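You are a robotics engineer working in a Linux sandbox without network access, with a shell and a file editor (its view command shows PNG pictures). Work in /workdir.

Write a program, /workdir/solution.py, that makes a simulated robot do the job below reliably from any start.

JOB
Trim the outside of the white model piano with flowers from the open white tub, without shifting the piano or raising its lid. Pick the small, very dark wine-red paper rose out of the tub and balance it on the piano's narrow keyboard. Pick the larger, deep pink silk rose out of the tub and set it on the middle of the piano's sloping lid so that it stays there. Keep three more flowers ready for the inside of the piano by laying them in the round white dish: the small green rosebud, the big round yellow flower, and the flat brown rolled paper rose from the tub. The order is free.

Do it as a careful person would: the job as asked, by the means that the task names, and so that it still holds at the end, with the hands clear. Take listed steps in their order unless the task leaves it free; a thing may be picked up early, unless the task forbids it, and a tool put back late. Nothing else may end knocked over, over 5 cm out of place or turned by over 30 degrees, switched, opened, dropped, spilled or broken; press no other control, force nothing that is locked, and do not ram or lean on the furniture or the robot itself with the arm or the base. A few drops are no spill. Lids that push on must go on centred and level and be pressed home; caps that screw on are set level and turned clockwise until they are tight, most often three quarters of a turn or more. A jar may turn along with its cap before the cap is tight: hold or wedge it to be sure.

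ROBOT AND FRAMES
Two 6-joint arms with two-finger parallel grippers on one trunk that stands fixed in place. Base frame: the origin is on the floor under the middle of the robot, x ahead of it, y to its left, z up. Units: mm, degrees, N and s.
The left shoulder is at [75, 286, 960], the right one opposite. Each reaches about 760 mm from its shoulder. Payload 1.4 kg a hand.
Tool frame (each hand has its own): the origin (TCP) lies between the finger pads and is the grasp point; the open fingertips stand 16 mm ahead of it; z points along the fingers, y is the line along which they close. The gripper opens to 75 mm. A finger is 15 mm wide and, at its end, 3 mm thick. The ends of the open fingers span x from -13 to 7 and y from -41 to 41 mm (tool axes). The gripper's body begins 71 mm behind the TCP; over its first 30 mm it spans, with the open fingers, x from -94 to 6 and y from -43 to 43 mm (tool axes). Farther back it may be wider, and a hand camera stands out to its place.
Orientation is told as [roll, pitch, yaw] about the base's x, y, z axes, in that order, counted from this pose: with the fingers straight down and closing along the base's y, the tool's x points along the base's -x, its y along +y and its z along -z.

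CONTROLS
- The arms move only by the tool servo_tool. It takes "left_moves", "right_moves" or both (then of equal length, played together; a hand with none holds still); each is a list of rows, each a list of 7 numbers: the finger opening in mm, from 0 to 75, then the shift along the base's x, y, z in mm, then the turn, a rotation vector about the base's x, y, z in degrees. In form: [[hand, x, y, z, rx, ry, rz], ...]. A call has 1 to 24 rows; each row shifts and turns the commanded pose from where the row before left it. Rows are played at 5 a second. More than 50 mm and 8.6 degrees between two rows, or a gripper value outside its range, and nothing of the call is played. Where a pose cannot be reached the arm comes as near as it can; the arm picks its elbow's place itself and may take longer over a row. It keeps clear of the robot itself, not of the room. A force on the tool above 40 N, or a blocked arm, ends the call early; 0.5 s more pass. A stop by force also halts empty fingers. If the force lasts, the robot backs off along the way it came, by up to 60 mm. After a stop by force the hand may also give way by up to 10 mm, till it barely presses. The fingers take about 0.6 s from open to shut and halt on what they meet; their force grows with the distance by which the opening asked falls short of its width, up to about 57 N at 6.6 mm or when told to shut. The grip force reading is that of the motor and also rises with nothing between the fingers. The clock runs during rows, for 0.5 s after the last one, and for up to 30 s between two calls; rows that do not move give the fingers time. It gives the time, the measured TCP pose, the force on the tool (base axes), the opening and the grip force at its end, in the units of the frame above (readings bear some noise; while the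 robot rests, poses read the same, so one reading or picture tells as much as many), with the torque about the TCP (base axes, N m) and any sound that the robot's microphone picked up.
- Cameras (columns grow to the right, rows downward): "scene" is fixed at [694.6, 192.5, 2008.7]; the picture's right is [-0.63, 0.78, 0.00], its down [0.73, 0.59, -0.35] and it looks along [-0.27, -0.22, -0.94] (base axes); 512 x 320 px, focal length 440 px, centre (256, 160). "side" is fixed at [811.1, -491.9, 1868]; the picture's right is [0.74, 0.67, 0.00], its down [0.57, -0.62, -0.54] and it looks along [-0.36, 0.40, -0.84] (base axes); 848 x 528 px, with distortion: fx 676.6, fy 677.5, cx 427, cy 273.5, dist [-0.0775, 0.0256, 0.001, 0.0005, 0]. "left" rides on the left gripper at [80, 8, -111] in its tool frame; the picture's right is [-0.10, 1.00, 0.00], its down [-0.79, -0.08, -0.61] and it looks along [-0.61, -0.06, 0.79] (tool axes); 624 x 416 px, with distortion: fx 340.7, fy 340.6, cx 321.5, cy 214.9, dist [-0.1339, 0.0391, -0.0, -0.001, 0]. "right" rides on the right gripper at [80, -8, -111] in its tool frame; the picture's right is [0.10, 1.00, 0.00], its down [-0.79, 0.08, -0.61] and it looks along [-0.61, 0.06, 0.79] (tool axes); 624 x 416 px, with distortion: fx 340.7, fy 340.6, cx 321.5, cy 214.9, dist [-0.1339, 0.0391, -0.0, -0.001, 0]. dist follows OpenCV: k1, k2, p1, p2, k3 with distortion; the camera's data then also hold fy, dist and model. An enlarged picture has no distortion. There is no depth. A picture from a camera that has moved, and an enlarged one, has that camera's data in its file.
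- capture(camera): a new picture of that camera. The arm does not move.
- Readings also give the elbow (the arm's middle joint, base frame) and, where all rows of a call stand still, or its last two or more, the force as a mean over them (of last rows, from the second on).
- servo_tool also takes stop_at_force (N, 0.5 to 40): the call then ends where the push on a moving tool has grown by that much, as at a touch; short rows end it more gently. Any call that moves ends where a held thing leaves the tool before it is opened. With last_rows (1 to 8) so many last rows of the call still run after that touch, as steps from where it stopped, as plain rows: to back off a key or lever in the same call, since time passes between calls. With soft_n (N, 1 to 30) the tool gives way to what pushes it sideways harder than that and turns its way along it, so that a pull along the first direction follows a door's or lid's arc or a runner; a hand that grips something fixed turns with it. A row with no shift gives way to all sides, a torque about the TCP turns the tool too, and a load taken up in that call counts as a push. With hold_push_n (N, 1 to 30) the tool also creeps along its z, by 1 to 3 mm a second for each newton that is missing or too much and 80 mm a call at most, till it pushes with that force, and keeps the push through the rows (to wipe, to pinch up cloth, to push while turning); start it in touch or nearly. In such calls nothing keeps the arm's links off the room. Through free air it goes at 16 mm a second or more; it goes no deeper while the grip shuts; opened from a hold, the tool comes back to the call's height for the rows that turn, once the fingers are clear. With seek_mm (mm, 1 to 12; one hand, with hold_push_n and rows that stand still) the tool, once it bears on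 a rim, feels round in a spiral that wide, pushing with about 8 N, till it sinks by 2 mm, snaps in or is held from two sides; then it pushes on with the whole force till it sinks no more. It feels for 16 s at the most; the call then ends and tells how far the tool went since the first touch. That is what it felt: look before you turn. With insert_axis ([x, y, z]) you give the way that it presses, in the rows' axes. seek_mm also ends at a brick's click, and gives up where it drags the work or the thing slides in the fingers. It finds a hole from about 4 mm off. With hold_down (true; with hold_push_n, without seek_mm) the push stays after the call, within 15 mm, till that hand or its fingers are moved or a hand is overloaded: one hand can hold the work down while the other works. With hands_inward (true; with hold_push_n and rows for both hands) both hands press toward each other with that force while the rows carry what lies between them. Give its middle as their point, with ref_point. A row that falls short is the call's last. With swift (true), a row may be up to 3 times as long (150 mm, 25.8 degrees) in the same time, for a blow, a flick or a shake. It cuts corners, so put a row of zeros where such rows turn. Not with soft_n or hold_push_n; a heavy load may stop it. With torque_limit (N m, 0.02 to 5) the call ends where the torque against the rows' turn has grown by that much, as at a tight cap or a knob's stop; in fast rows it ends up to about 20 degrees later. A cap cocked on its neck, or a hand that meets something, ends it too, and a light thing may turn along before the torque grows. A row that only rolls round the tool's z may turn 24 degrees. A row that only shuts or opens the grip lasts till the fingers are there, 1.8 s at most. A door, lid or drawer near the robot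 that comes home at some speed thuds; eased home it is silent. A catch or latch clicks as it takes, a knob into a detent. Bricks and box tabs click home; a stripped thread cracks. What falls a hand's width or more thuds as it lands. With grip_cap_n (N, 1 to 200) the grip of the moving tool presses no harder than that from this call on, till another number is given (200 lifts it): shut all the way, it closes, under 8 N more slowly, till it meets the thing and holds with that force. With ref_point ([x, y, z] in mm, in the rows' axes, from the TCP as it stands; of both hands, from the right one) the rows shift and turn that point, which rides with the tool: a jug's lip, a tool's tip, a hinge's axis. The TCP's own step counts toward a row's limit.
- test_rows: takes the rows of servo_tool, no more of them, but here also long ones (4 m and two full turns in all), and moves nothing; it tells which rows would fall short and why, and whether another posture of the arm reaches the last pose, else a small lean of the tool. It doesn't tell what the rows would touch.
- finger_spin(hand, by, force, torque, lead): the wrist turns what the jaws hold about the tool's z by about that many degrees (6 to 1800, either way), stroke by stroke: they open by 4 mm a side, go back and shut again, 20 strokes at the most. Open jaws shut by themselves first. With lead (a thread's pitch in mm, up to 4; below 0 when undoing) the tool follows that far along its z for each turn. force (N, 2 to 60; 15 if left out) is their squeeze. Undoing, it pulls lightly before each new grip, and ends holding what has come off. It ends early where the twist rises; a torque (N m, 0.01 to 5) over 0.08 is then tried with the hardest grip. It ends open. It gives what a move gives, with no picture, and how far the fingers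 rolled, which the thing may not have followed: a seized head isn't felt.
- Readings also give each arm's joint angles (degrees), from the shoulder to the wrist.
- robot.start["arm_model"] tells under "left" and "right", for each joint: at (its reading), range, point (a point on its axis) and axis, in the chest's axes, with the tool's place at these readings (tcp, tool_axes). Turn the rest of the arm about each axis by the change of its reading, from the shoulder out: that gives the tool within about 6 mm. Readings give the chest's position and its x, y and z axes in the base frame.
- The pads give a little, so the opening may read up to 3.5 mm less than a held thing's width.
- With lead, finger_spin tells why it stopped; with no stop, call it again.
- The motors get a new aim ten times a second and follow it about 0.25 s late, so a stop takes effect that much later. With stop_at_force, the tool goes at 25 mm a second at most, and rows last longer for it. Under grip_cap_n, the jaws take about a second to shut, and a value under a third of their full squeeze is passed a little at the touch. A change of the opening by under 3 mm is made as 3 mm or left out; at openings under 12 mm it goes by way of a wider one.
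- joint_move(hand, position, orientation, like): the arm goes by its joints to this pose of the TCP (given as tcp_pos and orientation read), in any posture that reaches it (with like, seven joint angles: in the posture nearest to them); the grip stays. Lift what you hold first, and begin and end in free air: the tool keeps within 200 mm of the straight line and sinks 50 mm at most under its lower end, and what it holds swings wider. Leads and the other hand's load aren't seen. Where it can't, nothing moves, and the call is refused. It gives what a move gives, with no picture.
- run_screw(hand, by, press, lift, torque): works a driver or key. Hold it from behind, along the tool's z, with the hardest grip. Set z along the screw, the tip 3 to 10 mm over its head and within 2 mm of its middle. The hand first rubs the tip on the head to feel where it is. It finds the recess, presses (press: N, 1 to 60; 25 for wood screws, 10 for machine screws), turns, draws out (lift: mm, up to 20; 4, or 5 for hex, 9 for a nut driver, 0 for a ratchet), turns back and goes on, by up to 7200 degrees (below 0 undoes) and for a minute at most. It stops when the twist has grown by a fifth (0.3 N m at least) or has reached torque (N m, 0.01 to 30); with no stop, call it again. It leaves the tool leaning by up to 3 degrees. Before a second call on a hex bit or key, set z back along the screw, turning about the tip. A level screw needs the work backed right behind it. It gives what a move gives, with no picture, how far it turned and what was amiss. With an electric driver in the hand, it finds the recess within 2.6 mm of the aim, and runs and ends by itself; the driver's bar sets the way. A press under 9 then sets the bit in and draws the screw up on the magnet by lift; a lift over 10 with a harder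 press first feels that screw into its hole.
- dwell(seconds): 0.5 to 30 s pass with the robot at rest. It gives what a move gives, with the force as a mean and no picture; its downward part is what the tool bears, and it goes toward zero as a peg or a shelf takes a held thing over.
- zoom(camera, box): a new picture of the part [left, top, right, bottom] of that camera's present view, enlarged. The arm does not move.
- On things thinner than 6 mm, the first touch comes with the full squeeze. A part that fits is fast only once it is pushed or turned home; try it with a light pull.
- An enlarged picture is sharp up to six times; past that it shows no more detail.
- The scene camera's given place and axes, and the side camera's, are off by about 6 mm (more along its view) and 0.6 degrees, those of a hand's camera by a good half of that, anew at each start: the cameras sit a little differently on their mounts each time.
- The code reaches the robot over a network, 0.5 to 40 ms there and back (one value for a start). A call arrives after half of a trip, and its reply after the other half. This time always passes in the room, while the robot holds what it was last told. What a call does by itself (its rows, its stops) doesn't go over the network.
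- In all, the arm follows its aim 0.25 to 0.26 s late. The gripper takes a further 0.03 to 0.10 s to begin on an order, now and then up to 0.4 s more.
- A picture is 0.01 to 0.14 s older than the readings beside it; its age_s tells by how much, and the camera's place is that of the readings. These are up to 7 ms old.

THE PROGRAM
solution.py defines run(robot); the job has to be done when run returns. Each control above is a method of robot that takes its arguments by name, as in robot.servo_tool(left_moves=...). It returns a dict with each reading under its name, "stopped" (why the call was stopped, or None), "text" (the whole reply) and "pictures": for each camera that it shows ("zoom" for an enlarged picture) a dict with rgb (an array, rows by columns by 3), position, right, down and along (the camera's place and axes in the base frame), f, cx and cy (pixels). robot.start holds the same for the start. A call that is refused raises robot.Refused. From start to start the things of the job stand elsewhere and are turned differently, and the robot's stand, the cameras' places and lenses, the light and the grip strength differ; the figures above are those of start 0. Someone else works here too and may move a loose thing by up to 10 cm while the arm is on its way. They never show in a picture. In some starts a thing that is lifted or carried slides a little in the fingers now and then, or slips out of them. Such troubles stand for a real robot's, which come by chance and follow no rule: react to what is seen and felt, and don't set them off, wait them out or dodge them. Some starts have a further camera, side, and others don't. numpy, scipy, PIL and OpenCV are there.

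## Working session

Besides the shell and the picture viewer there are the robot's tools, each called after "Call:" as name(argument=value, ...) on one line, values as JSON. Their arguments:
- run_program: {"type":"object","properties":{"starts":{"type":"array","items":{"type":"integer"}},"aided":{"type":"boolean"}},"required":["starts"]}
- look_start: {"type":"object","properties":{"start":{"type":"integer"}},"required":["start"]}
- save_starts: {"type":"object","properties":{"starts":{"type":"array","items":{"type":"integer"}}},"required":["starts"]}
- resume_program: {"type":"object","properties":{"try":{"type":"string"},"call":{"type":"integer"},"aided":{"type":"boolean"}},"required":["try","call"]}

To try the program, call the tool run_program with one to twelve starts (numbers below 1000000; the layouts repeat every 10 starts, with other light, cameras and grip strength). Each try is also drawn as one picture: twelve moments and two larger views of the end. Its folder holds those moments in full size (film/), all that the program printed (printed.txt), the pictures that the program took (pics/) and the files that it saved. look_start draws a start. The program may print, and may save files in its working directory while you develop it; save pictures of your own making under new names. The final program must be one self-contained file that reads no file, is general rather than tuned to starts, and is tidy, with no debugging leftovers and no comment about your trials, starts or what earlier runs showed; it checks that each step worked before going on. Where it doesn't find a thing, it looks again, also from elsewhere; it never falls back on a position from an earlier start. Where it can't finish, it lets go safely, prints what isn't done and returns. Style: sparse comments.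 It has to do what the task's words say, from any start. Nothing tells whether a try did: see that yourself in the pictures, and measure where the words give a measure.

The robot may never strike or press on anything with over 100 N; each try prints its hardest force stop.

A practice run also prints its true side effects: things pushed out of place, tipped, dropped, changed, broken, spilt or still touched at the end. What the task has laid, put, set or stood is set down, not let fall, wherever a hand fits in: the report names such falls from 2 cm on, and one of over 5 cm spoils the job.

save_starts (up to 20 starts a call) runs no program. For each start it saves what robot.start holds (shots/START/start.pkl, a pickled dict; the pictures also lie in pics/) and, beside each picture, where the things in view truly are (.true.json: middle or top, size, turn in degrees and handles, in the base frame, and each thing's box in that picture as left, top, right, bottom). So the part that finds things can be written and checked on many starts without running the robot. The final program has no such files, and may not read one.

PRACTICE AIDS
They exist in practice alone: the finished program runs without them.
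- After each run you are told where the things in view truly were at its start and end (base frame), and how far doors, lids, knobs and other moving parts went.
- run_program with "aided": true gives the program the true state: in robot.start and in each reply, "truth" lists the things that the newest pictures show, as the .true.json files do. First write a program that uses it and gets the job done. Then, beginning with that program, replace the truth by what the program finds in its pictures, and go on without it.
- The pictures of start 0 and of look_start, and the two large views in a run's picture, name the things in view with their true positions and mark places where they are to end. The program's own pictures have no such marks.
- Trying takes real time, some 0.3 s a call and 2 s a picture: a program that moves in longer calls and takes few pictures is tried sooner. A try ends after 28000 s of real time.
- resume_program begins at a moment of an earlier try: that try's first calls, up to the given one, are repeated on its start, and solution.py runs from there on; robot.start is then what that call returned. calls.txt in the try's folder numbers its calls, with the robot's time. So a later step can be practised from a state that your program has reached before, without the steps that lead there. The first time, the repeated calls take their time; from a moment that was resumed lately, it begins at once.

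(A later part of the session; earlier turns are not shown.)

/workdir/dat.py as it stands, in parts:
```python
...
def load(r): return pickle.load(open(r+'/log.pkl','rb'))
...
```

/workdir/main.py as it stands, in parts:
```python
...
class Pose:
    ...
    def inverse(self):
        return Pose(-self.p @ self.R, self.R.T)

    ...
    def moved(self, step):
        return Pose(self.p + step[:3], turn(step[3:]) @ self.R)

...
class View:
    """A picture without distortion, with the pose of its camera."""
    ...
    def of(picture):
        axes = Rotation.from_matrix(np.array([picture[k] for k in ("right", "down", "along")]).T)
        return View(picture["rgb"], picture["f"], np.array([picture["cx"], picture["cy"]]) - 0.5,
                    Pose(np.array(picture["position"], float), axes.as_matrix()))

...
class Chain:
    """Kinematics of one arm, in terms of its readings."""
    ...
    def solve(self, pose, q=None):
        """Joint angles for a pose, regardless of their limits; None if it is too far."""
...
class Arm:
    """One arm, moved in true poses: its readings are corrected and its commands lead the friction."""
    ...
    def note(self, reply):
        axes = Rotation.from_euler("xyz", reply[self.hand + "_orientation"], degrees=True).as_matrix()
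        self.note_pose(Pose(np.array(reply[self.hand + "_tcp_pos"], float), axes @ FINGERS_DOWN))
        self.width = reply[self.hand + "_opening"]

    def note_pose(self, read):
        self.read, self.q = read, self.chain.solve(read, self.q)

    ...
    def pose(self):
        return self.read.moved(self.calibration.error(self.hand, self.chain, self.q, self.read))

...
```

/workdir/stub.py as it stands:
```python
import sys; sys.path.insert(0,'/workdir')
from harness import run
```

View /workdir/v/a.png

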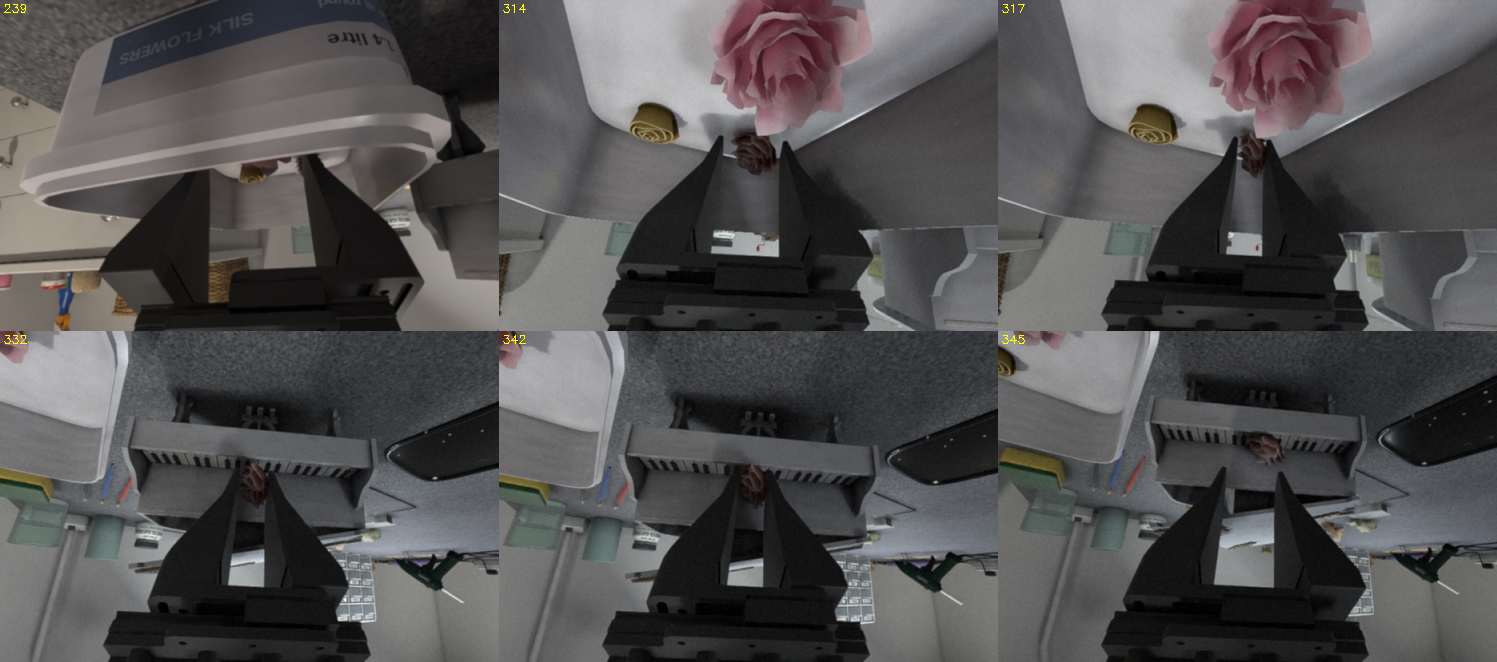

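Call:
resume_program(try="010_start2", call=317)

```text
start 2: the program ran to its end; ended at 406 s after 1 calls; force stops 0; side effects: spare flower broken; spare flower is still touched; picture: runs/015_start2/film.png
truly, at the start (base frame, mm): wine-red paper rose middle [584.0, -74.0, 775.0], turned -90.0 degrees; piano keyboard top [483.0, 47.0, 821.0], turned -60.0 degrees; pink silk rose middle [510.0, -100.0, 778.0], turned -90.0 degrees; piano lid top top [591.0, 135.0, 873.0], turned -60.0 degrees; green rosebud middle [385.0, -13.0, 773.0], turned 98.0 degrees; trinket dish middle [334.0, -121.0, 772.0], turned -122.0 degrees; yellow ranunculus middle [355.0, 51.0, 775.0], turned 101.0 degrees; rolled paper rose middle [584.0, -127.0, 771.0], turned -90.0 degrees; tall support block middle [520.0, 68.0, 853.0], turned -60.0 degrees; black tub lid middle [380.0, 260.0, 762.0], turned -90.0 degrees; piano lid middle [564.0, 113.0, 873.0], turned to 11.9 degrees (shut 12.0, open 96.0); flower tub middle [530.0, -100.0, 789.0], turned -90.0 degrees; model piano middle [570.0, 100.0, 808.0], turned -60.0 degrees; tall support block middle [625.0, 129.0, 853.0], turned -60.0 degrees; glass mixing mat middle [613.0, 318.0, 762.0], turned -90.0 degrees
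truly, at the end (base frame, mm): wine-red paper rose middle [583.0, -74.0, 775.0], turned -72.0 degrees; piano keyboard top [483.0, 47.0, 821.0], turned -60.0 degrees; pink silk rose middle [510.0, -100.0, 778.0], turned -90.0 degrees; piano lid top top [591.0, 135.0, 873.0], turned -60.0 degrees; green rosebud middle [311.0, -118.0, 781.0], turned 51.0 degrees; trinket dish middle [333.0, -120.0, 772.0], turned -123.0 degrees; yellow ranunculus middle [344.0, -114.0, 783.0], turned 48.0 degrees; rolled paper rose middle [590.0, -128.0, 771.0], turned -85.0 degrees; flower tub middle [529.0, -100.0, 789.0], turned -90.0 degrees; tall support block middle [520.0, 68.0, 853.0], turned -60.0 degrees; model piano middle [570.0, 100.0, 808.0], turned -60.0 degrees; piano lid middle [564.0, 113.0, 873.0], turned to 11.9 degrees (shut 12.0, open 96.0); tall support block middle [625.0, 129.0, 853.0], turned -60.0 degrees; large wooden heart middle [759.0, 90.0, 761.0], turned -85.0 degrees; art brush middle [820.0, -56.0, 765.0], turned 0.0 degrees; art brush middle [820.0, -28.0, 765.0], turned 0.0 degrees
truly, parts that move: piano lid turns from 12 (shut) to 96 (open) degrees: 11.9 at the start, 11.9 to 11.9 on the way, 11.9 at the end
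```

```bash
cd /workdir && python3 - <<'E'
import pickle
start,log=pickle.load(open('runs/010_start2/log.pkl','rb'))
for i in (313,314,315,316):
    n,k,r=log[i]
    t=r.get('truth'); t=t.get('things') if isinstance(t,dict) else t
    print(i+1,[x for x in t if 'wine' in x['name']])
for n,k,r in log:
    if n=='capture': print(r.keys(), r['text']); break
for i in range(len(log)):
    n,k,r=log[i]
    if n=='servo_tool' and i>0:
        h='right' if 'right_moves' in k else 'left'
        rows=k[h+'_moves']
        if not any(any(x[1:]) for x in rows): print(i+1,h,rows[0][0],len(rows),k.get('grip_cap_n'),r[h+'_opening'],r[h+'_gripper_force'],r['clock'])
E
sed -n '312,317p' runs/010_start2/calls.txt
```

```text
314 [{'name': 'wine-red paper rose', 'centre': [584.0, -74.0, 775.0], 'size': [27.0, 33.0, 23.0], 'yaw': -90.0, 'tilt': 0, 'foot_top_z': [763.0, 786.0]}]
315 [{'name': 'wine-red paper rose', 'centre': [583.0, -75.0, 775.0], 'size': [27.0, 33.0, 23.0], 'yaw': -71.0, 'tilt': 5, 'foot_top_z': [762.0, 788.0]}]
316 [{'name': 'wine-red paper rose', 'centre': [583.0, -74.0, 775.0], 'size': [27.0, 33.0, 23.0], 'yaw': -72.0, 'tilt': 9, 'foot_top_z': [762.0, 789.0]}]
317 [{'name': 'wine-red paper rose', 'centre': [583.0, -74.0, 775.0], 'size': [27.0, 33.0, 23.0], 'yaw': -72.0, 'tilt': 9, 'foot_top_z': [762.0, 789.0]}]
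dict_keys(['stopped', 'text', 'taken', 'truth', 'pictures']) taken
46 right 41.0 3 None 40.9 0.1 70.1
64 right 0.0 3 5 0.0 32.5 95.6
65 right 0.0 3 None 0.0 32.1 96.7
66 right 12.0 3 None 11.9 0.0 98.0
79 right 40.0 3 None 39.9 0.1 111.0
112 right 40.0 3 None 39.9 0.0 151.3
134 right 43.0 3 None 42.9 0.1 180.1
147 right 0.0 3 5 21.8 3.3 197.6
148 right 0.0 3 None 22.1 3.6 198.7
165 right 30.0 3 None 30.0 0.1 217.4
179 right 57.0 3 None 57.1 0.2 232.5
202 right 0.0 3 5 33.0 12.4 263.2
203 right 0.0 3 None 31.0 3.5 264.4
216 right 45.0 3 None 45.5 0.0 279.6
230 left 57.0 3 None 57.1 0.1 294.3
252 left 57.0 3 None 57.1 0.1 322.4
279 left 57.0 3 None 57.1 0.0 357.6
304 right 37.0 3 None 35.3 0.1 390.2
306 right 37.0 2 None 35.3 0.0 396.6
315 right 0.0 3 5 20.1 15.4 404.2
316 right 0.0 3 None 16.8 4.2 405.4
343 right 31.0 3 None 30.7 0.0 437.8
312 400.9 s servo_tool
313 402.1 s servo_tool
314 402.1 s zoom
315 404.2 s servo_tool
316 405.4 s servo_tool
317 405.4 s zoom
```

```bash
cd /workdir && cat > solution.py <<'E'
def run(robot):
    def go(hand,o,n=1,dz=0,**k):
        r=robot.servo_tool(**{hand+'_moves':[[o,0,0,dz,0,0,0]]*n},**k)
        w=[x for x in r.get('truth',[]) if 'wine' in x['name']] if hand=='right' else []
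        print(hand,o,k,r['clock'],r[hand+'_opening'],r[hand+'_gripper_force'],[(x['centre'],x['yaw'],x['tilt']) for x in w])
        return r
    for cap in (1,2,3,5,8):
        go('left',70,3,grip_cap_n=200)
        go('left',0,1,0.6,grip_cap_n=cap)
        for i in range(3): go('left',0,1,0.6*(-1)**(i+1))
    go('right',0,1,0.02,grip_cap_n=2)
    for i in range(6): go('right',0,1,0.02*(-1)**(i+1))
E
```

```text
(no output)
```

Call:
resume_program(try="010_start2", call=314, aided=true)

```text
start 2: the program ran to its end; ended at 451 s after 32 calls; force stops 0; side effects: spare flower is still touched; picture: runs/016_start2/film.png
truly, at the start (base frame, mm): wine-red paper rose middle [584.0, -74.0, 775.0], turned -90.0 degrees; piano keyboard top [483.0, 47.0, 821.0], turned -60.0 degrees; pink silk rose middle [510.0, -100.0, 778.0], turned -90.0 degrees; piano lid top top [591.0, 135.0, 873.0], turned -60.0 degrees; green rosebud middle [385.0, -13.0, 773.0], turned 98.0 degrees; trinket dish middle [334.0, -121.0, 772.0], turned -122.0 degrees; yellow ranunculus middle [355.0, 51.0, 775.0], turned 101.0 degrees; rolled paper rose middle [584.0, -127.0, 771.0], turned -90.0 degrees; tall support block middle [520.0, 68.0, 853.0], turned -60.0 degrees; black tub lid middle [380.0, 260.0, 762.0], turned -90.0 degrees; piano lid middle [564.0, 113.0, 873.0], turned to 11.9 degrees (shut 12.0, open 96.0); flower tub middle [530.0, -100.0, 789.0], turned -90.0 degrees; model piano middle [570.0, 100.0, 808.0], turned -60.0 degrees; tall support block middle [625.0, 129.0, 853.0], turned -60.0 degrees; glass mixing mat middle [613.0, 318.0, 762.0], turned -90.0 degrees
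truly, at the end (base frame, mm): wine-red paper rose middle [574.0, -77.0, 775.0], turned -67.0 degrees; piano keyboard top [483.0, 47.0, 821.0], turned -60.0 degrees; pink silk rose middle [510.0, -100.0, 778.0], turned -90.0 degrees; piano lid top top [591.0, 135.0, 873.0], turned -60.0 degrees; green rosebud middle [311.0, -118.0, 781.0], turned 51.0 degrees; trinket dish middle [333.0, -120.0, 772.0], turned -123.0 degrees; yellow ranunculus middle [344.0, -114.0, 783.0], turned 48.0 degrees; rolled paper rose middle [590.0, -128.0, 771.0], turned -85.0 degrees; flower tub middle [529.0, -100.0, 789.0], turned -90.0 degrees; tall support block middle [520.0, 68.0, 853.0], turned -60.0 degrees; model piano middle [570.0, 100.0, 808.0], turned -60.0 degrees; piano lid middle [564.0, 113.0, 873.0], turned to 11.9 degrees (shut 12.0, open 96.0); tall support block middle [625.0, 129.0, 853.0], turned -60.0 degrees; large wooden heart middle [759.0, 90.0, 761.0], turned -85.0 degrees; art brush middle [820.0, -56.0, 765.0], turned 0.0 degrees; art brush middle [820.0, -28.0, 765.0], turned 0.0 degrees
truly, parts that move: piano lid turns from 12 (shut) to 96 (open) degrees: 11.9 at the start, 11.9 to 11.9 on the way, 11.9 at the end
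left 70 {'grip_cap_n': 200} 403.5 70.0 0.1 []
left 0 {'grip_cap_n': 1} 408.4 0.0 0.1 []
left 0 {} 409.1 0.0 0.0 []
left 0 {} 409.9 0.0 0.1 []
left 0 {} 410.6 0.0 0.2 []
left 70 {'grip_cap_n': 200} 412.2 70.0 0.1 []
left 0 {'grip_cap_n': 2} 417.1 0.7 0.0 []
left 0 {} 417.8 0.7 0.0 []
left 0 {} 418.6 0.7 0.1 []
left 0 {} 419.3 0.7 0.1 []
left 70 {'grip_cap_n': 200} 420.8 70.0 0.1 []
left 0 {'grip_cap_n': 3} 425.8 0.0 0.0 []
left 0 {} 426.5 0.0 0.0 []
left 0 {} 427.2 0.0 0.0 []
left 0 {} 428.0 0.0 0.1 []
left 70 {'grip_cap_n': 200} 429.5 70.3 0.0 []
left 0 {'grip_cap_n': 5} 434.4 0.0 43.0 []
left 0 {} 435.2 0.0 42.8 []
left 0 {} 435.9 0.0 43.7 []
left 0 {} 436.6 0.0 42.6 []
left 70 {'grip_cap_n': 200} 438.2 70.0 0.1 []
left 0 {'grip_cap_n': 8} 443.1 0.3 0.1 []
left 0 {} 443.9 0.3 0.0 []
left 0 {} 444.6 0.3 0.0 []
left 0 {} 445.3 0.3 0.1 []
right 0 {'grip_cap_n': 2} 446.9 20.5 8.4 [([574.0, -77.0, 775.0], -68.0, 20)]
right 0 {} 447.6 19.1 2.8 [([574.0, -77.0, 775.0], -68.0, 20)]
right 0 {} 448.3 19.1 3.0 [([574.0, -77.0, 775.0], -68.0, 20)]
right 0 {} 449.1 19.1 3.9 [([574.0, -77.0, 775.0], -68.0, 20)]
right 0 {} 449.8 19.1 3.4 [([574.0, -77.0, 775.0], -68.0, 20)]
right 0 {} 450.5 19.1 3.7 [([574.0, -77.0, 775.0], -68.0, 20)]
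right 0 {} 451.3 19.1 3.4 [([574.0, -77.0, 775.0], -67.0, 20)]
```

```bash
cd /workdir && cat > solution.py <<'E'
def run(robot):
    def go(os,dz=0,**k):
        r=robot.servo_tool(right_moves=[[o,0,0,dz,0,0,0] for o in os],**k)
        w=[x for x in r.get('truth',[]) if 'wine' in x['name']]
        print(os[-1],k or '',r['clock'],r['right_opening'],r['right_gripper_force'],r['right_tcp_pos'],[(x['centre'],x['yaw'],x['tilt']) for x in w])
        return r
    go([29],grip_cap_n=200)
    o=25
    r=go([o])
    while r['right_gripper_force']<4 and o>14:
        o-=0.7
        r=go([o+3.5,o])
    go([o])
    go([0],grip_cap_n=4)
    go([0])
    go([0]*4,6)
    go([0])
E
```

```text
(no output)
```

Call:
resume_program(try="010_start2", call=314, aided=true)

```text
start 2: the program ran to its end; ended at 421 s after 17 calls; force stops 0; side effects: spare flower broken; spare flower is still touched; picture: runs/017_start2/film.png
truly, at the start (base frame, mm): wine-red paper rose middle [584.0, -74.0, 775.0], turned -90.0 degrees; piano keyboard top [483.0, 47.0, 821.0], turned -60.0 degrees; pink silk rose middle [510.0, -100.0, 778.0], turned -90.0 degrees; piano lid top top [591.0, 135.0, 873.0], turned -60.0 degrees; green rosebud middle [385.0, -13.0, 773.0], turned 98.0 degrees; trinket dish middle [334.0, -121.0, 772.0], turned -122.0 degrees; yellow ranunculus middle [355.0, 51.0, 775.0], turned 101.0 degrees; rolled paper rose middle [584.0, -127.0, 771.0], turned -90.0 degrees; tall support block middle [520.0, 68.0, 853.0], turned -60.0 degrees; black tub lid middle [380.0, 260.0, 762.0], turned -90.0 degrees; piano lid middle [564.0, 113.0, 873.0], turned to 11.9 degrees (shut 12.0, open 96.0); flower tub middle [530.0, -100.0, 789.0],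 turned -90.0 degrees; model piano middle [570.0, 100.0, 808.0], turned -60.0 degrees; tall support block middle [625.0, 129.0, 853.0], turned -60.0 degrees; glass mixing mat middle [613.0, 318.0, 762.0], turned -90.0 degrees
truly, at the end (base frame, mm): wine-red paper rose middle [577.0, -76.0, 785.0], turned -66.0 degrees; piano keyboard top [483.0, 47.0, 821.0], turned -60.0 degrees; pink silk rose middle [510.0, -100.0, 778.0], turned -90.0 degrees; piano lid top top [591.0, 135.0, 873.0], turned -60.0 degrees; green rosebud middle [311.0, -118.0, 781.0], turned 51.0 degrees; trinket dish middle [333.0, -120.0, 772.0], turned -123.0 degrees; yellow ranunculus middle [344.0, -114.0, 783.0], turned 48.0 degrees; rolled paper rose middle [590.0, -128.0, 771.0], turned -85.0 degrees; flower tub middle [530.0, -100.0, 789.0], turned -90.0 degrees; tall support block middle [520.0, 68.0, 853.0], turned -60.0 degrees; model piano middle [570.0, 100.0, 808.0], turned -60.0 degrees; piano lid middle [564.0, 113.0, 873.0], turned to 11.9 degrees (shut 12.0, open 96.0); tall support block middle [625.0, 129.0, 853.0], turned -60.0 degrees; large wooden heart middle [759.0, 90.0, 761.0], turned -85.0 degrees; art brush middle [820.0, -56.0, 765.0], turned 0.0 degrees; art brush middle [820.0, -28.0, 765.0], turned 0.0 degrees
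truly, parts that move: piano lid turns from 12 (shut) to 96 (open) degrees: 11.9 at the start, 11.9 to 11.9 on the way, 11.9 at the end
29 {'grip_cap_n': 200} 403.1 29.4 0.1 [577.6, -68.0, 790.8] [([584.0, -75.0, 775.0], -88.0, 1)]
25  404.0 23.4 1.2 [577.8, -68.2, 790.8] [([583.0, -75.0, 776.0], -82.0, 9)]
24.3  405.6 24.4 0.4 [577.7, -68.1, 790.8] [([583.0, -74.0, 775.0], -76.0, 12)]
23.6  407.1 23.8 0.0 [577.7, -67.9, 790.9] [([582.0, -74.0, 775.0], -73.0, 8)]
22.900000000000002  408.5 22.4 0.0 [577.8, -68.2, 791.0] [([583.0, -74.0, 775.0], -73.0, 8)]
22.200000000000003  409.5 22.4 0.2 [577.7, -67.9, 791.0] [([583.0, -74.0, 775.0], -71.0, 6)]
21.500000000000004  410.4 21.4 0.2 [577.8, -68.0, 791.0] [([583.0, -74.0, 775.0], -69.0, 2)]
20.800000000000004  411.8 20.8 1.4 [577.7, -67.9, 791.0] [([582.0, -74.0, 775.0], -67.0, 1)]
20.100000000000005  413.3 19.8 2.0 [577.7, -67.9, 791.1] [([582.0, -74.0, 775.0], -67.0, 1)]
19.400000000000006  414.4 19.1 1.6 [577.7, -67.9, 791.1] [([582.0, -74.0, 775.0], -66.0, 1)]
18.700000000000006  415.6 18.8 2.5 [577.7, -68.4, 790.8] [([582.0, -74.0, 775.0], -66.0, 1)]
18.000000000000007  416.9 17.5 4.1 [577.7, -68.3, 790.8] [([582.0, -74.0, 775.0], -66.0, 1)]
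18.000000000000007  417.6 17.5 3.4 [577.8, -68.4, 790.8] [([582.0, -74.0, 775.0], -66.0, 1)]
0 {'grip_cap_n': 4} 418.4 17.5 4.0 [577.8, -68.4, 790.8] [([582.0, -74.0, 775.0], -66.0, 1)]
0  419.1 17.5 3.7 [577.8, -68.4, 790.8] [([582.0, -74.0, 775.0], -66.0, 1)]
0  420.4 17.5 3.8 [573.1, -70.0, 801.9] [([577.0, -77.0, 785.0], -66.0, 1)]
0  421.2 17.5 3.5 [573.2, -70.0, 801.9] [([577.0, -76.0, 785.0], -66.0, 1)]
```

```bash
cd /workdir && cat > solution.py <<'E'
def run(robot):
    def go(os,dz=0,**k):
        r=robot.servo_tool(right_moves=[[o,0,0,dz,0,0,0] for o in os],**k)
        w=[x for x in r.get('truth',[]) if 'wine' in x['name']]
        print(os[-1],k or '',r['clock'],r['right_opening'],r['right_gripper_force'],[(x['centre'],x['yaw'],x['tilt']) for x in w])
        return r
    go([0],grip_cap_n=2)
    go([0])
    go([0])
    go([0]*4,10)
    go([0]*20)
E
```

```text
(no output)
```

Call:
resume_program(try="010_start2", call=314, aided=true)

```text
start 2: the program ran to its end; ended at 411 s after 5 calls; force stops 0; side effects: spare flower is still touched; picture: runs/018_start2/film.png
truly, at the start (base frame, mm): wine-red paper rose middle [584.0, -74.0, 775.0], turned -90.0 degrees; piano keyboard top [483.0, 47.0, 821.0], turned -60.0 degrees; pink silk rose middle [510.0, -100.0, 778.0], turned -90.0 degrees; piano lid top top [591.0, 135.0, 873.0], turned -60.0 degrees; green rosebud middle [385.0, -13.0, 773.0], turned 98.0 degrees; trinket dish middle [334.0, -121.0, 772.0], turned -122.0 degrees; yellow ranunculus middle [355.0, 51.0, 775.0], turned 101.0 degrees; rolled paper rose middle [584.0, -127.0, 771.0], turned -90.0 degrees; tall support block middle [520.0, 68.0, 853.0], turned -60.0 degrees; black tub lid middle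 [380.0, 260.0, 762.0], turned -90.0 degrees; piano lid middle [564.0, 113.0, 873.0], turned to 11.9 degrees (shut 12.0, open 96.0); flower tub middle [530.0, -100.0, 789.0], turned -90.0 degrees; model piano middle [570.0, 100.0, 808.0], turned -60.0 degrees; tall support block middle [625.0, 129.0, 853.0], turned -60.0 degrees; glass mixing mat middle [613.0, 318.0, 762.0], turned -90.0 degrees
truly, at the end (base frame, mm): wine-red paper rose middle [580.0, -76.0, 811.0], turned -72.0 degrees; piano keyboard top [483.0, 47.0, 821.0], turned -60.0 degrees; pink silk rose middle [510.0, -100.0, 778.0], turned -90.0 degrees; piano lid top top [591.0, 135.0, 873.0], turned -60.0 degrees; green rosebud middle [311.0, -118.0, 781.0], turned 51.0 degrees; trinket dish middle [333.0, -120.0, 772.0], turned -123.0 degrees; yellow ranunculus middle [344.0, -114.0, 783.0], turned 48.0 degrees; rolled paper rose middle [590.0, -128.0, 771.0], turned -85.0 degrees; flower tub middle [529.0, -100.0, 789.0], turned -90.0 degrees; tall support block middle [520.0, 68.0, 853.0], turned -60.0 degrees; model piano middle [570.0, 100.0, 808.0], turned -60.0 degrees; piano lid middle [564.0, 113.0, 873.0], turned to 11.9 degrees (shut 12.0, open 96.0); tall support block middle [625.0, 129.0, 853.0], turned -60.0 degrees; large wooden heart middle [759.0, 90.0, 761.0], turned -85.0 degrees; art brush middle [820.0, -56.0, 765.0], turned 0.0 degrees; art brush middle [820.0, -28.0, 765.0], turned 0.0 degrees
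truly, parts that move: piano lid turns from 12 (shut) to 96 (open) degrees: 11.9 at the start, 11.9 to 11.9 on the way, 11.9 at the end
0 {'grip_cap_n': 2} 403.8 22.8 1.0 [([581.0, -75.0, 775.0], -72.0, 6)]
0  404.5 22.1 1.2 [([581.0, -75.0, 775.0], -72.0, 6)]
0  405.2 22.1 1.7 [([581.0, -75.0, 775.0], -72.0, 6)]
0  406.6 22.1 1.4 [([580.0, -76.0, 810.0], -73.0, 6)]
0  411.1 22.1 1.5 [([580.0, -76.0, 811.0], -72.0, 6)]
```

```bash
cd /workdir && cat > solution.py <<'E'
def run(robot):
    def go(os,dz=0,**k):
        r=robot.servo_tool(right_moves=[[o,0,0,dz,0,0,0] for o in os],**k)
        w=[x for x in r.get('truth',[]) if 'wine' in x['name']][0]
        return r['right_opening'],r['right_gripper_force'],w['yaw'],w['tilt']
    for o in (34,33.5,33,32.5,32,31.5,31,30.5,30,29.5,29,28.5):
        a=go([0],grip_cap_n=1)
        b=[go([0])[:2] for i in range(3)]
        print(a,b,'| open',o,go([o],grip_cap_n=200)[0])
E
```

```text
(no output)
```

Call:
resume_program(try="010_start2", call=314, aided=true)

```text
start 2: the program ran to its end; ended at 455 s after 60 calls; force stops 0; side effects: none; picture: runs/019_start2/film.png
truly, at the start (base frame, mm): wine-red paper rose middle [584.0, -74.0, 775.0], turned -90.0 degrees; piano keyboard top [483.0, 47.0, 821.0], turned -60.0 degrees; pink silk rose middle [510.0, -100.0, 778.0], turned -90.0 degrees; piano lid top top [591.0, 135.0, 873.0], turned -60.0 degrees; green rosebud middle [385.0, -13.0, 773.0], turned 98.0 degrees; trinket dish middle [334.0, -121.0, 772.0], turned -122.0 degrees; yellow ranunculus middle [355.0, 51.0, 775.0], turned 101.0 degrees; rolled paper rose middle [584.0, -127.0, 771.0], turned -90.0 degrees; tall support block middle [520.0, 68.0, 853.0], turned -60.0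 degrees; black tub lid middle [380.0, 260.0, 762.0], turned -90.0 degrees; piano lid middle [564.0, 113.0, 873.0], turned to 11.9 degrees (shut 12.0, open 96.0); flower tub middle [530.0, -100.0, 789.0], turned -90.0 degrees; model piano middle [570.0, 100.0, 808.0], turned -60.0 degrees; tall support block middle [625.0, 129.0, 853.0], turned -60.0 degrees; glass mixing mat middle [613.0, 318.0, 762.0], turned -90.0 degrees
truly, at the end (base frame, mm): wine-red paper rose middle [582.0, -74.0, 775.0], turned -68.0 degrees; piano keyboard top [483.0, 47.0, 821.0], turned -60.0 degrees; pink silk rose middle [510.0, -100.0, 778.0], turned -90.0 degrees; piano lid top top [591.0, 135.0, 873.0], turned -60.0 degrees; green rosebud middle [311.0, -118.0, 781.0], turned 51.0 degrees; trinket dish middle [333.0, -120.0, 772.0], turned -123.0 degrees; yellow ranunculus middle [344.0, -114.0, 783.0], turned 48.0 degrees; rolled paper rose middle [590.0, -128.0, 771.0], turned -85.0 degrees; flower tub middle [529.0, -100.0, 789.0], turned -90.0 degrees; tall support block middle [520.0, 68.0, 853.0], turned -60.0 degrees; model piano middle [570.0, 100.0, 808.0], turned -60.0 degrees; piano lid middle [564.0, 113.0, 873.0], turned to 11.9 degrees (shut 12.0, open 96.0); tall support block middle [625.0, 129.0, 853.0], turned -60.0 degrees; large wooden heart middle [759.0, 90.0, 761.0], turned -85.0 degrees; art brush middle [820.0, -56.0, 765.0], turned 0.0 degrees; art brush middle [820.0, -28.0, 765.0], turned 0.0 degrees
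truly, parts that move: piano lid turns from 12 (shut) to 96 (open) degrees: 11.9 at the start, 11.9 to 11.9 on the way, 11.9 at the end
(22.1, 3.2, -73.0, 7) [(21.8, 1.6), (21.8, 1.9), (21.8, 1.9)] | open 34 33.7
(23.4, 2.7, -69.0, 0) [(23.1, 0.9), (23.1, 1.7), (23.1, 1.8)] | open 33.5 33.0
(23.8, 9.0, -69.0, 0) [(22.4, 1.8), (22.4, 2.0), (22.4, 2.1)] | open 33 33.3
(23.4, 4.7, -69.0, 0) [(22.8, 1.9), (22.8, 1.4), (22.8, 1.7)] | open 32.5 32.7
(23.1, 6.2, -69.0, 0) [(22.1, 1.9), (22.1, 1.6), (22.1, 1.9)] | open 32 32.3
(20.5, 5.4, -70.0, 0) [(20.1, 3.1), (20.1, 3.1), (20.1, 3.7)] | open 31.5 31.0
(24.1, 0.5, -68.0, 0) [(18.8, 3.9), (19.1, 3.8), (19.1, 4.1)] | open 31 31.0
(22.1, 9.0, -68.0, 0) [(20.5, 1.9), (20.5, 2.3), (20.5, 2.5)] | open 30.5 30.4
(18.8, 3.6, -69.0, 0) [(18.8, 4.1), (18.8, 4.3), (18.8, 3.6)] | open 30 30.0
(23.1, 0.5, -68.0, 0) [(23.1, 0.3), (23.1, 1.1), (23.1, 0.8)] | open 29.5 29.0
(23.1, 0.0, -68.0, 0) [(23.1, 0.6), (23.1, 0.7), (23.1, 1.2)] | open 29 29.0
(21.4, 1.2, -68.0, 0) [(21.4, 1.9), (21.4, 1.5), (21.4, 1.1)] | open 28.5 28.4
```

```bash
cd /workdir && cat > solution.py <<'E'
def run(robot):
    def go(os,**k):
        r=robot.servo_tool(left_moves=[[o,0,0,0,0,0,0] for o in os],**k)
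        return r['left_opening']
    for cap in (200,1):
        out=[]
        for d in (1,2,2.5,3,3.5,4,4.5,5,5.5,6,7,8,10,13):
            a=go([40,40],grip_cap_n=200)
            b=go([30,30])
            c=go([30-d],grip_cap_n=cap);e=go([30-d]*2)
            out.append((d,round(b-30,1),round(c-30+d,1),round(e-30+d,1)))
        print(cap,out)
    go([30],grip_cap_n=200)
    print([round(go([o+4,o+4,o,o])-o,1) for o in (26,25,24,23,22,21,20,19,18,17)])
    print([round(go([o+6,o])-o,1) for o in (26,25,24,23,22,21,20,19,18,17)])
E
python3 - <<'E'
import json,glob,collections
S=collections.defaultdict(set)
for f in glob.glob('/workdir/shots/*/pics/000_scene.true.json'):
    d=json.load(open(f))
    for x in d['things']:
        if any(w in x['name'] for w in ('rose','ranun','dish','tub','model')): S[x['name']].add((tuple(x['size']),x['yaw'] if x['name'] in('wine-red paper rose','pink silk rose','rolled paper rose') else 0))
for k,v in S.items(): print(k,v)
E
```

```text
wine-red paper rose {((27.0, 33.0, 23.0), -90.0)}
pink silk rose {((46.0, 40.0, 30.0), -90.0)}
green rosebud {((25.0, 27.0, 26.0), 0)}
trinket dish {((110.0, 110.0, 24.0), 0)}
yellow ranunculus {((44.0, 42.0, 29.0), 0)}
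rolled paper rose {((25.0, 24.0, 15.0), -90.0)}
black tub lid {((134.0, 207.0, 4.0), 0)}
model piano {((155.0, 235.0, 97.0), 0)}
flower tub {((130.0, 203.0, 58.0), 0)}
```

Call:
resume_program(try="010_start2", call=3)

```text
start 2: the program ran to its end; ended at 154 s after 133 calls; force stops 0; side effects: none; picture: runs/020_start2/film.png
truly, at the start (base frame, mm): wine-red paper rose middle [584.0, -74.0, 775.0], turned -90.0 degrees; piano keyboard top [483.0, 47.0, 821.0], turned -60.0 degrees; pink silk rose middle [510.0, -100.0, 778.0], turned -90.0 degrees; piano lid top top [591.0, 135.0, 873.0], turned -60.0 degrees; green rosebud middle [385.0, -13.0, 773.0], turned 98.0 degrees; trinket dish middle [334.0, -121.0, 772.0], turned -122.0 degrees; yellow ranunculus middle [355.0, 51.0, 775.0], turned 101.0 degrees; rolled paper rose middle [584.0, -127.0, 771.0], turned -90.0 degrees; tall support block middle [520.0, 68.0, 853.0], turned -60.0 degrees; black tub lid middle [380.0, 260.0, 762.0], turned -90.0 degrees; piano lid middle [564.0, 113.0, 873.0], turned to 11.9 degrees (shut 12.0, open 96.0); flower tub middle [530.0, -100.0, 789.0], turned -90.0 degrees; model piano middle [570.0, 100.0, 808.0], turned -60.0 degrees; tall support block middle [625.0, 129.0, 853.0], turned -60.0 degrees; glass mixing mat middle [613.0, 318.0, 762.0], turned -90.0 degrees
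truly, at the end (base frame, mm): wine-red paper rose middle [584.0, -74.0, 775.0], turned -90.0 degrees; piano keyboard top [483.0, 47.0, 821.0], turned -60.0 degrees; pink silk rose middle [510.0, -100.0, 778.0], turned -90.0 degrees; piano lid top top [591.0, 135.0, 873.0], turned -60.0 degrees; green rosebud middle [385.0, -13.0, 773.0], turned 98.0 degrees; trinket dish middle [334.0, -121.0, 772.0], turned -122.0 degrees; yellow ranunculus middle [355.0, 51.0, 775.0], turned 101.0 degrees; rolled paper rose middle [584.0, -127.0, 771.0], turned -90.0 degrees; wooden plaque middle [350.0, 600.0, 766.0], turned -90.0 degrees; black tub lid middle [380.0, 260.0, 762.0], turned -90.0 degrees; wooden craft stick middle [350.0, 700.0, 761.0], turned -90.0 degrees; sanding block middle [350.0, 800.0, 776.0], turned -90.0 degrees; low spacer block middle [613.0, 451.0, 768.0], turned -97.0 degrees
truly, parts that move: piano lid turns from 12 (shut) to 96 (open) degrees: 11.9 at the start, 11.9 to 11.9 on the way, 11.9 at the end
200 [(1, 0.0, 1.0, 1.0), (2, 0.0, -0.9, -0.9), (2.5, 0.0, -0.4, -0.4), (3, 0.0, 0.1, 0.1), (3.5, 0.0, -0.4, -0.4), (4, 0.0, 0.1, 0.1), (4.5, 0.0, 0.6, 0.6), (5, 0.0, 0.1, 0.1), (5.5, 0.0, 0.6, 0.6), (6, 0.0, 0.1, 0.1), (7, 0.0, 0.1, 0.1), (8, 0.0, 0.1, 0.1), (10, 0.0, 0.1, 0.1), (13, 0.0, 0.2, 0.2)]
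1 [(1, 0.0, -1.9, -1.9), (2, 0.0, 1.0, -0.9), (2.5, 0.0, -1.8, -1.8), (3, 0.0, -1.3, -1.3), (3.5, 0.0, -0.8, -0.8), (4, 0.0, -0.3, -0.3), (4.5, 0.0, 0.2, 0.2), (5, 0.0, -2.2, 0.7), (5.5, 0.4, -1.1, -1.1), (6, 0.4, -0.6, -0.6), (7, 0.4, 0.4, 0.4), (8, 0.4, -1.5, -1.5), (10, 0.4, 0.5, 0.5), (13, 0.4, 0.5, 0.5)]
[0.4, 0.4, 0.4, 0.4, 0.4, 0.4, 0.5, 0.5, 0.5, 0.5]
[0.4, 0.4, 0.4, 0.1, 0.1, 0.1, 0.1, 0.1, 0.2, -0.2]
```

```bash
cd /workdir && cp stub.py solution.py && cat > an.py <<'E'
import pickle,sys,glob,numpy as np
np.set_printoptions(suppress=True,precision=2,linewidth=220,floatmode='fixed',sign=' ')
from main import *
r=glob.glob(f'runs/{sys.argv[1]}*')[0];hand=sys.argv[2];rng=[tuple(map(int,a.split('-'))) for a in sys.argv[3:]]
start,log=pickle.load(open(r+'/log.pkl','rb'))
arm=Arm.__new__(Arm);arm.hand=hand;arm.chain=Chain(start,hand);arm.q=arm.chain.rest;arm.note(start);cmd=arm.read
mount=arm.read.inverse()@View.of(start['pictures'][hand]).pose
for i,(n,k,rep) in enumerate(log):
    show=any(a<=i+1<=b for a,b in rng);q0=arm.q
    if n=='servo_tool':
        for row in k.get(hand+'_moves',[]): cmd=cmd.moved(np.array(row[1:]))
        arm.note(rep)
        if show:
            qc=arm.chain.solve(cmd,arm.q)
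            print(i+1,rep['clock'],len(k.get(hand+'_moves',[])),'cmd-q',qc-arm.q,'dq',arm.q-q0,'p',arm.read.p.round(1), 'q',arm.q.round().astype(int) if i+1 in [a for a,b in rng] else '')
    elif n=='zoom' and k['camera']==hand:
        arm.note_pose(View.of({**rep['pictures']['zoom'],'rgb':None}).pose@mount.inverse())
        if show: print(i+1,'pic dq',arm.q-q0,'p',arm.read.p.round(1))
E
python3 an.py 010 right 189-203 323-333
```

```text
189 248.0 5 cmd-q [-0.01  0.64  0.59 -0.50 -0.10 -0.05] dq [ 0.04  2.21  1.67 -3.93  0.11  0.01] p [ 349.30   63.80  797.90] q [ 54  58  60  59  90 -30]
190 249.1 3 cmd-q [ 0.05 -0.62 -0.17 -0.23 -0.28 -0.02] dq [-0.12 -0.06 -0.50  0.88 -0.16 -0.03] p [ 349.20   62.70  800.60] q 
191 pic dq [ 0.05 -0.74  1.48 -0.63  0.01  0.04] p [ 347.10   60.40  800.30]
192 250.8 4 cmd-q [ 0.06  0.67 -0.06  0.11  0.02 -0.05] dq [-0.06  1.69 -0.63 -2.48  0.05 -0.01] p [ 352.80   67.30  788.70] q 
193 252.2 4 cmd-q [ 0.11 -0.11  0.32 -0.19 -0.03 -0.08] dq [-0.02  0.03  0.50  0.99 -0.04  0.04] p [ 348.70   61.60  786.90] q 
194 253.3 3 cmd-q [ 0.16 -0.50  0.72 -0.58  0.00 -0.09] dq [-0.02  0.10 -1.19  0.01  0.06 -0.09] p [ 352.60   66.30  790.70] q 
195 254.6 4 cmd-q [ 0.07 -0.85  0.03 -0.17 -0.12  0.15] dq [ 0.08 -0.05  1.56 -0.34 -0.02 -0.05] p [ 348.10   61.20  785.00] q 
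196 256.0 4 cmd-q [ 0.08 -0.43 -0.29  0.06 -0.10  0.18] dq [-0.05 -0.13 -0.26  0.03  0.03  0.06] p [ 349.40   62.30  787.00] q 
197 257.1 3 cmd-q [ 0.04  0.49 -0.63  0.25 -0.28  0.20] dq [ 0.07 -0.01  0.06 -0.05 -0.00 -0.03] p [ 348.90   62.60  786.80] q 
198 258.3 3 cmd-q [-0.01  0.43 -0.70  0.23 -0.32  0.20] dq [-0.03  0.12 -0.22  0.19  0.05  0.07] p [ 349.20   62.40  786.80] q 
199 259.4 3 cmd-q [ 0.06 -0.76 -0.38  0.01 -0.34  0.04] dq [-0.04 -0.07 -0.52  0.28 -0.07 -0.03] p [ 350.40   63.80  789.40] q 
200 260.5 3 cmd-q [ 0.05  0.00 -0.45  0.40 -0.23  0.18] dq [ 0.06 -0.03  1.12 -1.09 -0.00 -0.04] p [ 349.20   63.00  784.90] q 
201 pic dq [ 0.02 -0.68  1.30 -0.53 -0.02  0.03] p [ 347.40   60.80  785.00]
202 263.2 3 cmd-q [-0.02  0.06 -0.44  0.56 -0.22  0.10] dq [ 0.05  0.63 -1.32  0.37  0.01  0.05] p [ 349.20   64.10  785.30] q 
203 264.4 3 cmd-q [ 0.06 -0.10 -0.17  0.31 -0.19  0.09] dq [-0.08  0.16 -0.27  0.25 -0.04  0.01] p [ 349.60   63.70  785.20] q 
323 416.2 5 cmd-q [ 0.03  0.75 -0.29 -0.55  0.19 -0.20] dq [-0.22  1.87 -1.23 -1.52  0.06  0.04] p [ 468.60   50.20  860.00] q [ 42  39  85  17  97   7]
324 417.3 3 cmd-q [ 0.03  0.78 -0.46  0.53  0.22 -0.22] dq [-0.00  0.18  0.10  0.01 -0.03 -0.21] p [ 468.00   49.50  857.70] q 
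325 418.4 3 cmd-q [ 0.05  0.66 -0.38  0.26  0.25  0.20] dq [-0.01  0.22 -0.20  0.51  0.05  0.20] p [ 467.20   48.60  856.00] q 
326 419.6 3 cmd-q [ 0.15 -0.66  0.19 -0.51  0.19 -0.25] dq [-0.08 -0.07 -0.05 -0.30 -0.10 -0.11] p [ 468.70   49.20  857.50] q 
327 420.7 3 cmd-q [ 0.20  0.02  0.59 -0.05  0.40  0.01] dq [ 0.07  0.04  0.01  0.56  0.01  0.04] p [ 466.60   48.20  856.00] q 
328 421.9 3 cmd-q [ 0.19 -0.41  0.61 -0.51  0.39 -0.06] dq [-0.09  0.05 -0.11 -0.44  0.07 -0.04] p [ 468.90   48.80  857.10] q 
329 423.0 3 cmd-q [ 0.17 -0.83  0.97 -0.32  0.25  0.06] dq [ 0.15 -0.07  0.07  0.50  0.01  0.01] p [ 466.40   48.40  856.30] q 
330 424.2 3 cmd-q [ 0.07 -0.15  0.75 -0.63  0.21  0.06] dq [-0.10  0.01  0.13 -0.34  0.02 -0.02] p [ 467.50   48.00  856.10] q 
331 425.3 3 cmd-q [ 0.26 -0.20 -0.18 -0.53  0.26  0.11] dq [-0.05 -0.06 -0.11 -0.14 -0.13  0.01] p [ 468.50   48.80  857.60] q 
332 pic dq [ 0.04 -0.07  0.08  0.06 -0.07 -0.00] p [ 467.70   48.90  857.60]
333 426.9 3 cmd-q [ 0.14  0.84 -0.26 -0.32  0.48  0.14] dq [-0.09  0.75 -0.42 -0.81  0.07 -0.23] p [ 471.40   50.60  855.00] q 
```

```bash
cd /workdir && python3 an.py 010 right 1-360 | awk '/pic/{print prev; print}{prev=$0}' | grep -A1 -v pic | grep -v '^--' | cut -c1-175 | awk 'NR%2==0' | cut -c1-100; python3 - <<'E'
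import pickle
start,log=pickle.load(open('/workdir/runs/010_start2/log.pkl','rb'))
for i in (189,193,199):
    print(log[i][1]); print(log[i][2]['text'].split('right_tcp')[1][:420] if 'right_tcp' in log[i][2]['text'] else '')
E
```

```text
21 pic dq [-0.05  0.03 -0.11  0.04 -0.07 -0.03] p [348.90 -51.00 960.80]
23 pic dq [ 0.04 -0.27  0.32 -0.02 -0.04  0.01] p [441.90 -59.60 950.10]
25 pic dq [ 0.04 -0.42  0.77 -0.35 -0.05  0.06] p [ 356.10   28.50  938.30]
27 pic dq [-0.07  0.22 -0.42  0.17 -0.09 -0.06] p [481.90 -80.30 952.40]
29 pic dq [ 0.01  0.01 -0.03  0.09 -0.12 -0.02] p [ 397.60   18.70  934.10]
31 pic dq [-0.13  0.14 -0.27  0.11 -0.07 -0.15] p [368.30 -81.70 929.60]
49 pic dq [-0.11 -1.93  4.06 -1.87  0.00 -0.09] p [ 581.80 -120.50  832.70]
51 pic dq [-0.14 -2.13  4.38 -2.19 -0.03 -0.17] p [ 582.60 -121.30  823.00]
53 pic dq [-0.10 -1.71  3.47 -1.70  0.01 -0.17] p [ 584.30 -119.60  804.30]
63 pic dq [-0.15 -1.24  2.52 -1.22 -0.06 -0.17] p [ 581.20 -119.80  792.00]
82 pic dq [-0.13 -0.43  0.84 -0.30 -0.05 -0.13] p [ 591.80 -126.40  841.20]
92 pic dq [-0.09 -0.79  1.56 -0.68  0.01 -0.10] p [ 586.60 -123.70  827.20]
99 pic dq [-0.14 -0.61  1.31 -0.61 -0.02 -0.18] p [ 586.40 -126.10  803.50]
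115 pic dq [-0.11 -0.40  0.80 -0.24 -0.08 -0.15] p [ 588.00 -127.50  837.00]
117 pic dq [-0.15 -0.65  1.32 -0.53 -0.07 -0.17] p [ 587.20 -122.70  826.80]
121 pic dq [-0.11 -0.63  1.32 -0.61 -0.01 -0.09] p [ 585.40 -124.30  802.60]
136 pic dq [ 0.06 -0.33  0.56 -0.13 -0.01  0.05] p [380.10  -4.40 821.40]
138 pic dq [-0.01 -0.28  0.46 -0.06 -0.05 -0.05] p [379.60  -2.90 821.20]
140 pic dq [ 0.05 -0.27  0.46 -0.11 -0.03  0.02] p [379.80  -2.50 797.60]
146 pic dq [ 0.03 -0.33  0.63 -0.26 -0.01 -0.02] p [378.90  -3.60 785.20]
149 pic dq [ 0.02 -0.33  0.64 -0.28 -0.06  0.01] p [378.90  -3.50 785.50]
152 pic dq [-0.02  0.03 -0.10  0.06 -0.01 -0.04] p [ 307.60 -111.90  824.30]
154 pic dq [-0.04 -0.02 -0.03  0.05 -0.05 -0.07] p [ 307.60 -111.30  802.90]
156 pic dq [-0.06 -0.02  0.01 -0.04 -0.07 -0.08] p [ 307.40 -110.50  793.30]
164 pic dq [ 0.00  0.03 -0.06  0.02  0.01 -0.00] p [ 307.50 -109.80  789.20]
167 pic dq [-0.07  0.05 -0.07 -0.01 -0.07 -0.07] p [ 309.10 -109.40  823.20]
182 pic dq [ 0.02 -0.73  1.43 -0.60 -0.04  0.03] p [ 348.00   59.40  818.10]
188 pic dq [ 0.01 -0.69  1.32 -0.48 -0.06  0.04] p [ 348.00   61.90  823.10]
191 pic dq [ 0.05 -0.74  1.48 -0.63  0.01  0.04] p [ 347.10   60.40  800.30]
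201 pic dq [ 0.02 -0.68  1.30 -0.53 -0.02  0.03] p [ 347.40   60.80  785.00]
204 pic dq [ 0.06 -0.77  1.46 -0.65 -0.04  0.09] p [ 347.40   61.70  785.30]
207 pic dq [-0.01 -0.07  0.13 -0.02 -0.07 -0.05] p [ 342.10 -109.70  821.00]
209 pic dq [ 0.01 -0.07  0.18 -0.05 -0.04 -0.02] p [ 341.90 -108.40  800.60]
211 pic dq [ 0.02 -0.15  0.22 -0.05 -0.00  0.03] p [ 341.50 -108.70  790.90]
215 pic dq [ 0.00 -0.12  0.19 -0.01 -0.02  0.04] p [ 341.90 -108.50  786.40]
218 pic dq [ 0.05 -0.11  0.12  0.03  0.01  0.03] p [ 342.70 -108.20  820.20]
307 pic dq [-0.01 -0.02 -0.06  0.17 -0.07 -0.04] p [580.60 -66.80 830.20]
309 pic dq [-0.00 -0.07  0.04  0.05 -0.09  0.01] p [577.60 -68.30 825.40]
311 pic dq [ 0.01 -0.09  0.10  0.07 -0.05  0.02] p [576.60 -68.40 802.70]
314 pic dq [-0.03 -0.06  0.04  0.07 -0.11 -0.06] p [577.00 -68.20 791.00]
317 pic dq [ 0.01 -0.10  0.15 -0.04 -0.04  0.01] p [577.20 -68.10 790.50]
320 pic dq [ 0.01 -0.12  0.11  0.04 -0.10  0.03] p [ 460.20   46.30  885.00]
322 pic dq [ 0.01 -0.09  0.09  0.07 -0.04  0.02] p [ 460.40   45.80  866.30]
332 pic dq [ 0.04 -0.07  0.08  0.06 -0.07 -0.00] p [ 467.70   48.90  857.60]
342 pic dq [ 0.02 -0.07  0.01  0.11 -0.12 -0.02] p [ 469.40   49.40  852.50]
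345 pic dq [-0.02 -0.13  0.05  0.09 -0.12  0.00] p [ 456.60   40.20  885.60]
{'right_moves': [[57.0, 2.8563450565770836, 4.710819481849512, 15.4156875188213, 1.352313454091518, -0.5599832485374432, -0.043324559806831156], [57.0, 0.0, 0.0, 0.0, 0.0, 0.0, 0.0], [57.0, 0.0, 0.0, 0.0, 0.0, 0.0, 0.0]]}
_pos: [349.2, 62.7, 800.6]
right_orientation: [-1.5, -2.7, 84.2]
right_ft_force: [-0.7, -0.2, -1.3]
right_mean force: [-0.37, -0.68, -1.45]
right_moment: [-0.01, 0.0, -0.02]
right_opening: 57.1
right_gripper_force: 0.3
right_joint angles: [54.2, 57.7, 0.0, 59.6, 59.7, 90.0, -30.0]
right_elbow: [202.1, -103.1, 1101.1]
right joints allow a turn about the tool's z of: [150.0, -90.0]
chest position: [-0.1, 0.0, 960.1]
ch
{'right_moves': [[57.0, 4.045898303428999, 5.473073753227055, 5.135970382089454, 1.1254245293516052, -0.9339076564248671, 0.1305143599637947], [57.0, 0.0, 0.0, 0.0, 0.0, 0.0, 0.0], [57.0, 0.0, 0.0, 0.0, 0.0, 0.0, 0.0]]}
_pos: [352.6, 66.3, 790.7]
right_orientation: [-2.0, -3.4, 84.2]
right_ft_force: [-0.4, -2.1, -0.1]
right_mean force: [-2.01, -2.33, 0.11]
right_moment: [-0.01, -0.02, -0.02]
right_opening: 57.1
right_gripper_force: 0.1
right_joint angles: [54.1, 58.7, 0.0, 59.9, 57.4, 90.0, -30.1]
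right_elbow: [204.0, -101.0, 1096.9]
right joints allow a turn about the tool's z of: [150.0, -90.0]
chest position: [-0.1, 0.0, 960.1]
c
{'right_moves': [[57.0, -2.942909647325962, -3.8510465465960237, -9.995945152341392, -0.9361334100468194, 0.5497000605960285, -0.06470904461780974], [57.0, 0.0, 0.0, 0.0, 0.0, 0.0, 0.0], [57.0, 0.0, 0.0, 0.0, 0.0, 0.0, 0.0]]}
_pos: [349.2, 63.0, 784.9]
right_orientation: [-1.7, -2.9, 84.3]
right_ft_force: [1.6, 3.5, 0.7]
right_mean force: [2.06, 3.48, 0.23]
right_moment: [-0.01, 0.04, -0.03]
right_opening: 57.1
right_gripper_force: 0.1
right_joint angles: [54.2, 58.6, 0.0, 61.3, 56.7, 90.0, -30.0]
right_elbow: [203.9, -100.9, 1097.0]
right joints allow a turn about the tool's z of: [150.0, -90.0]
chest position: [-0.1, 0.0, 960.1]
chest a
```

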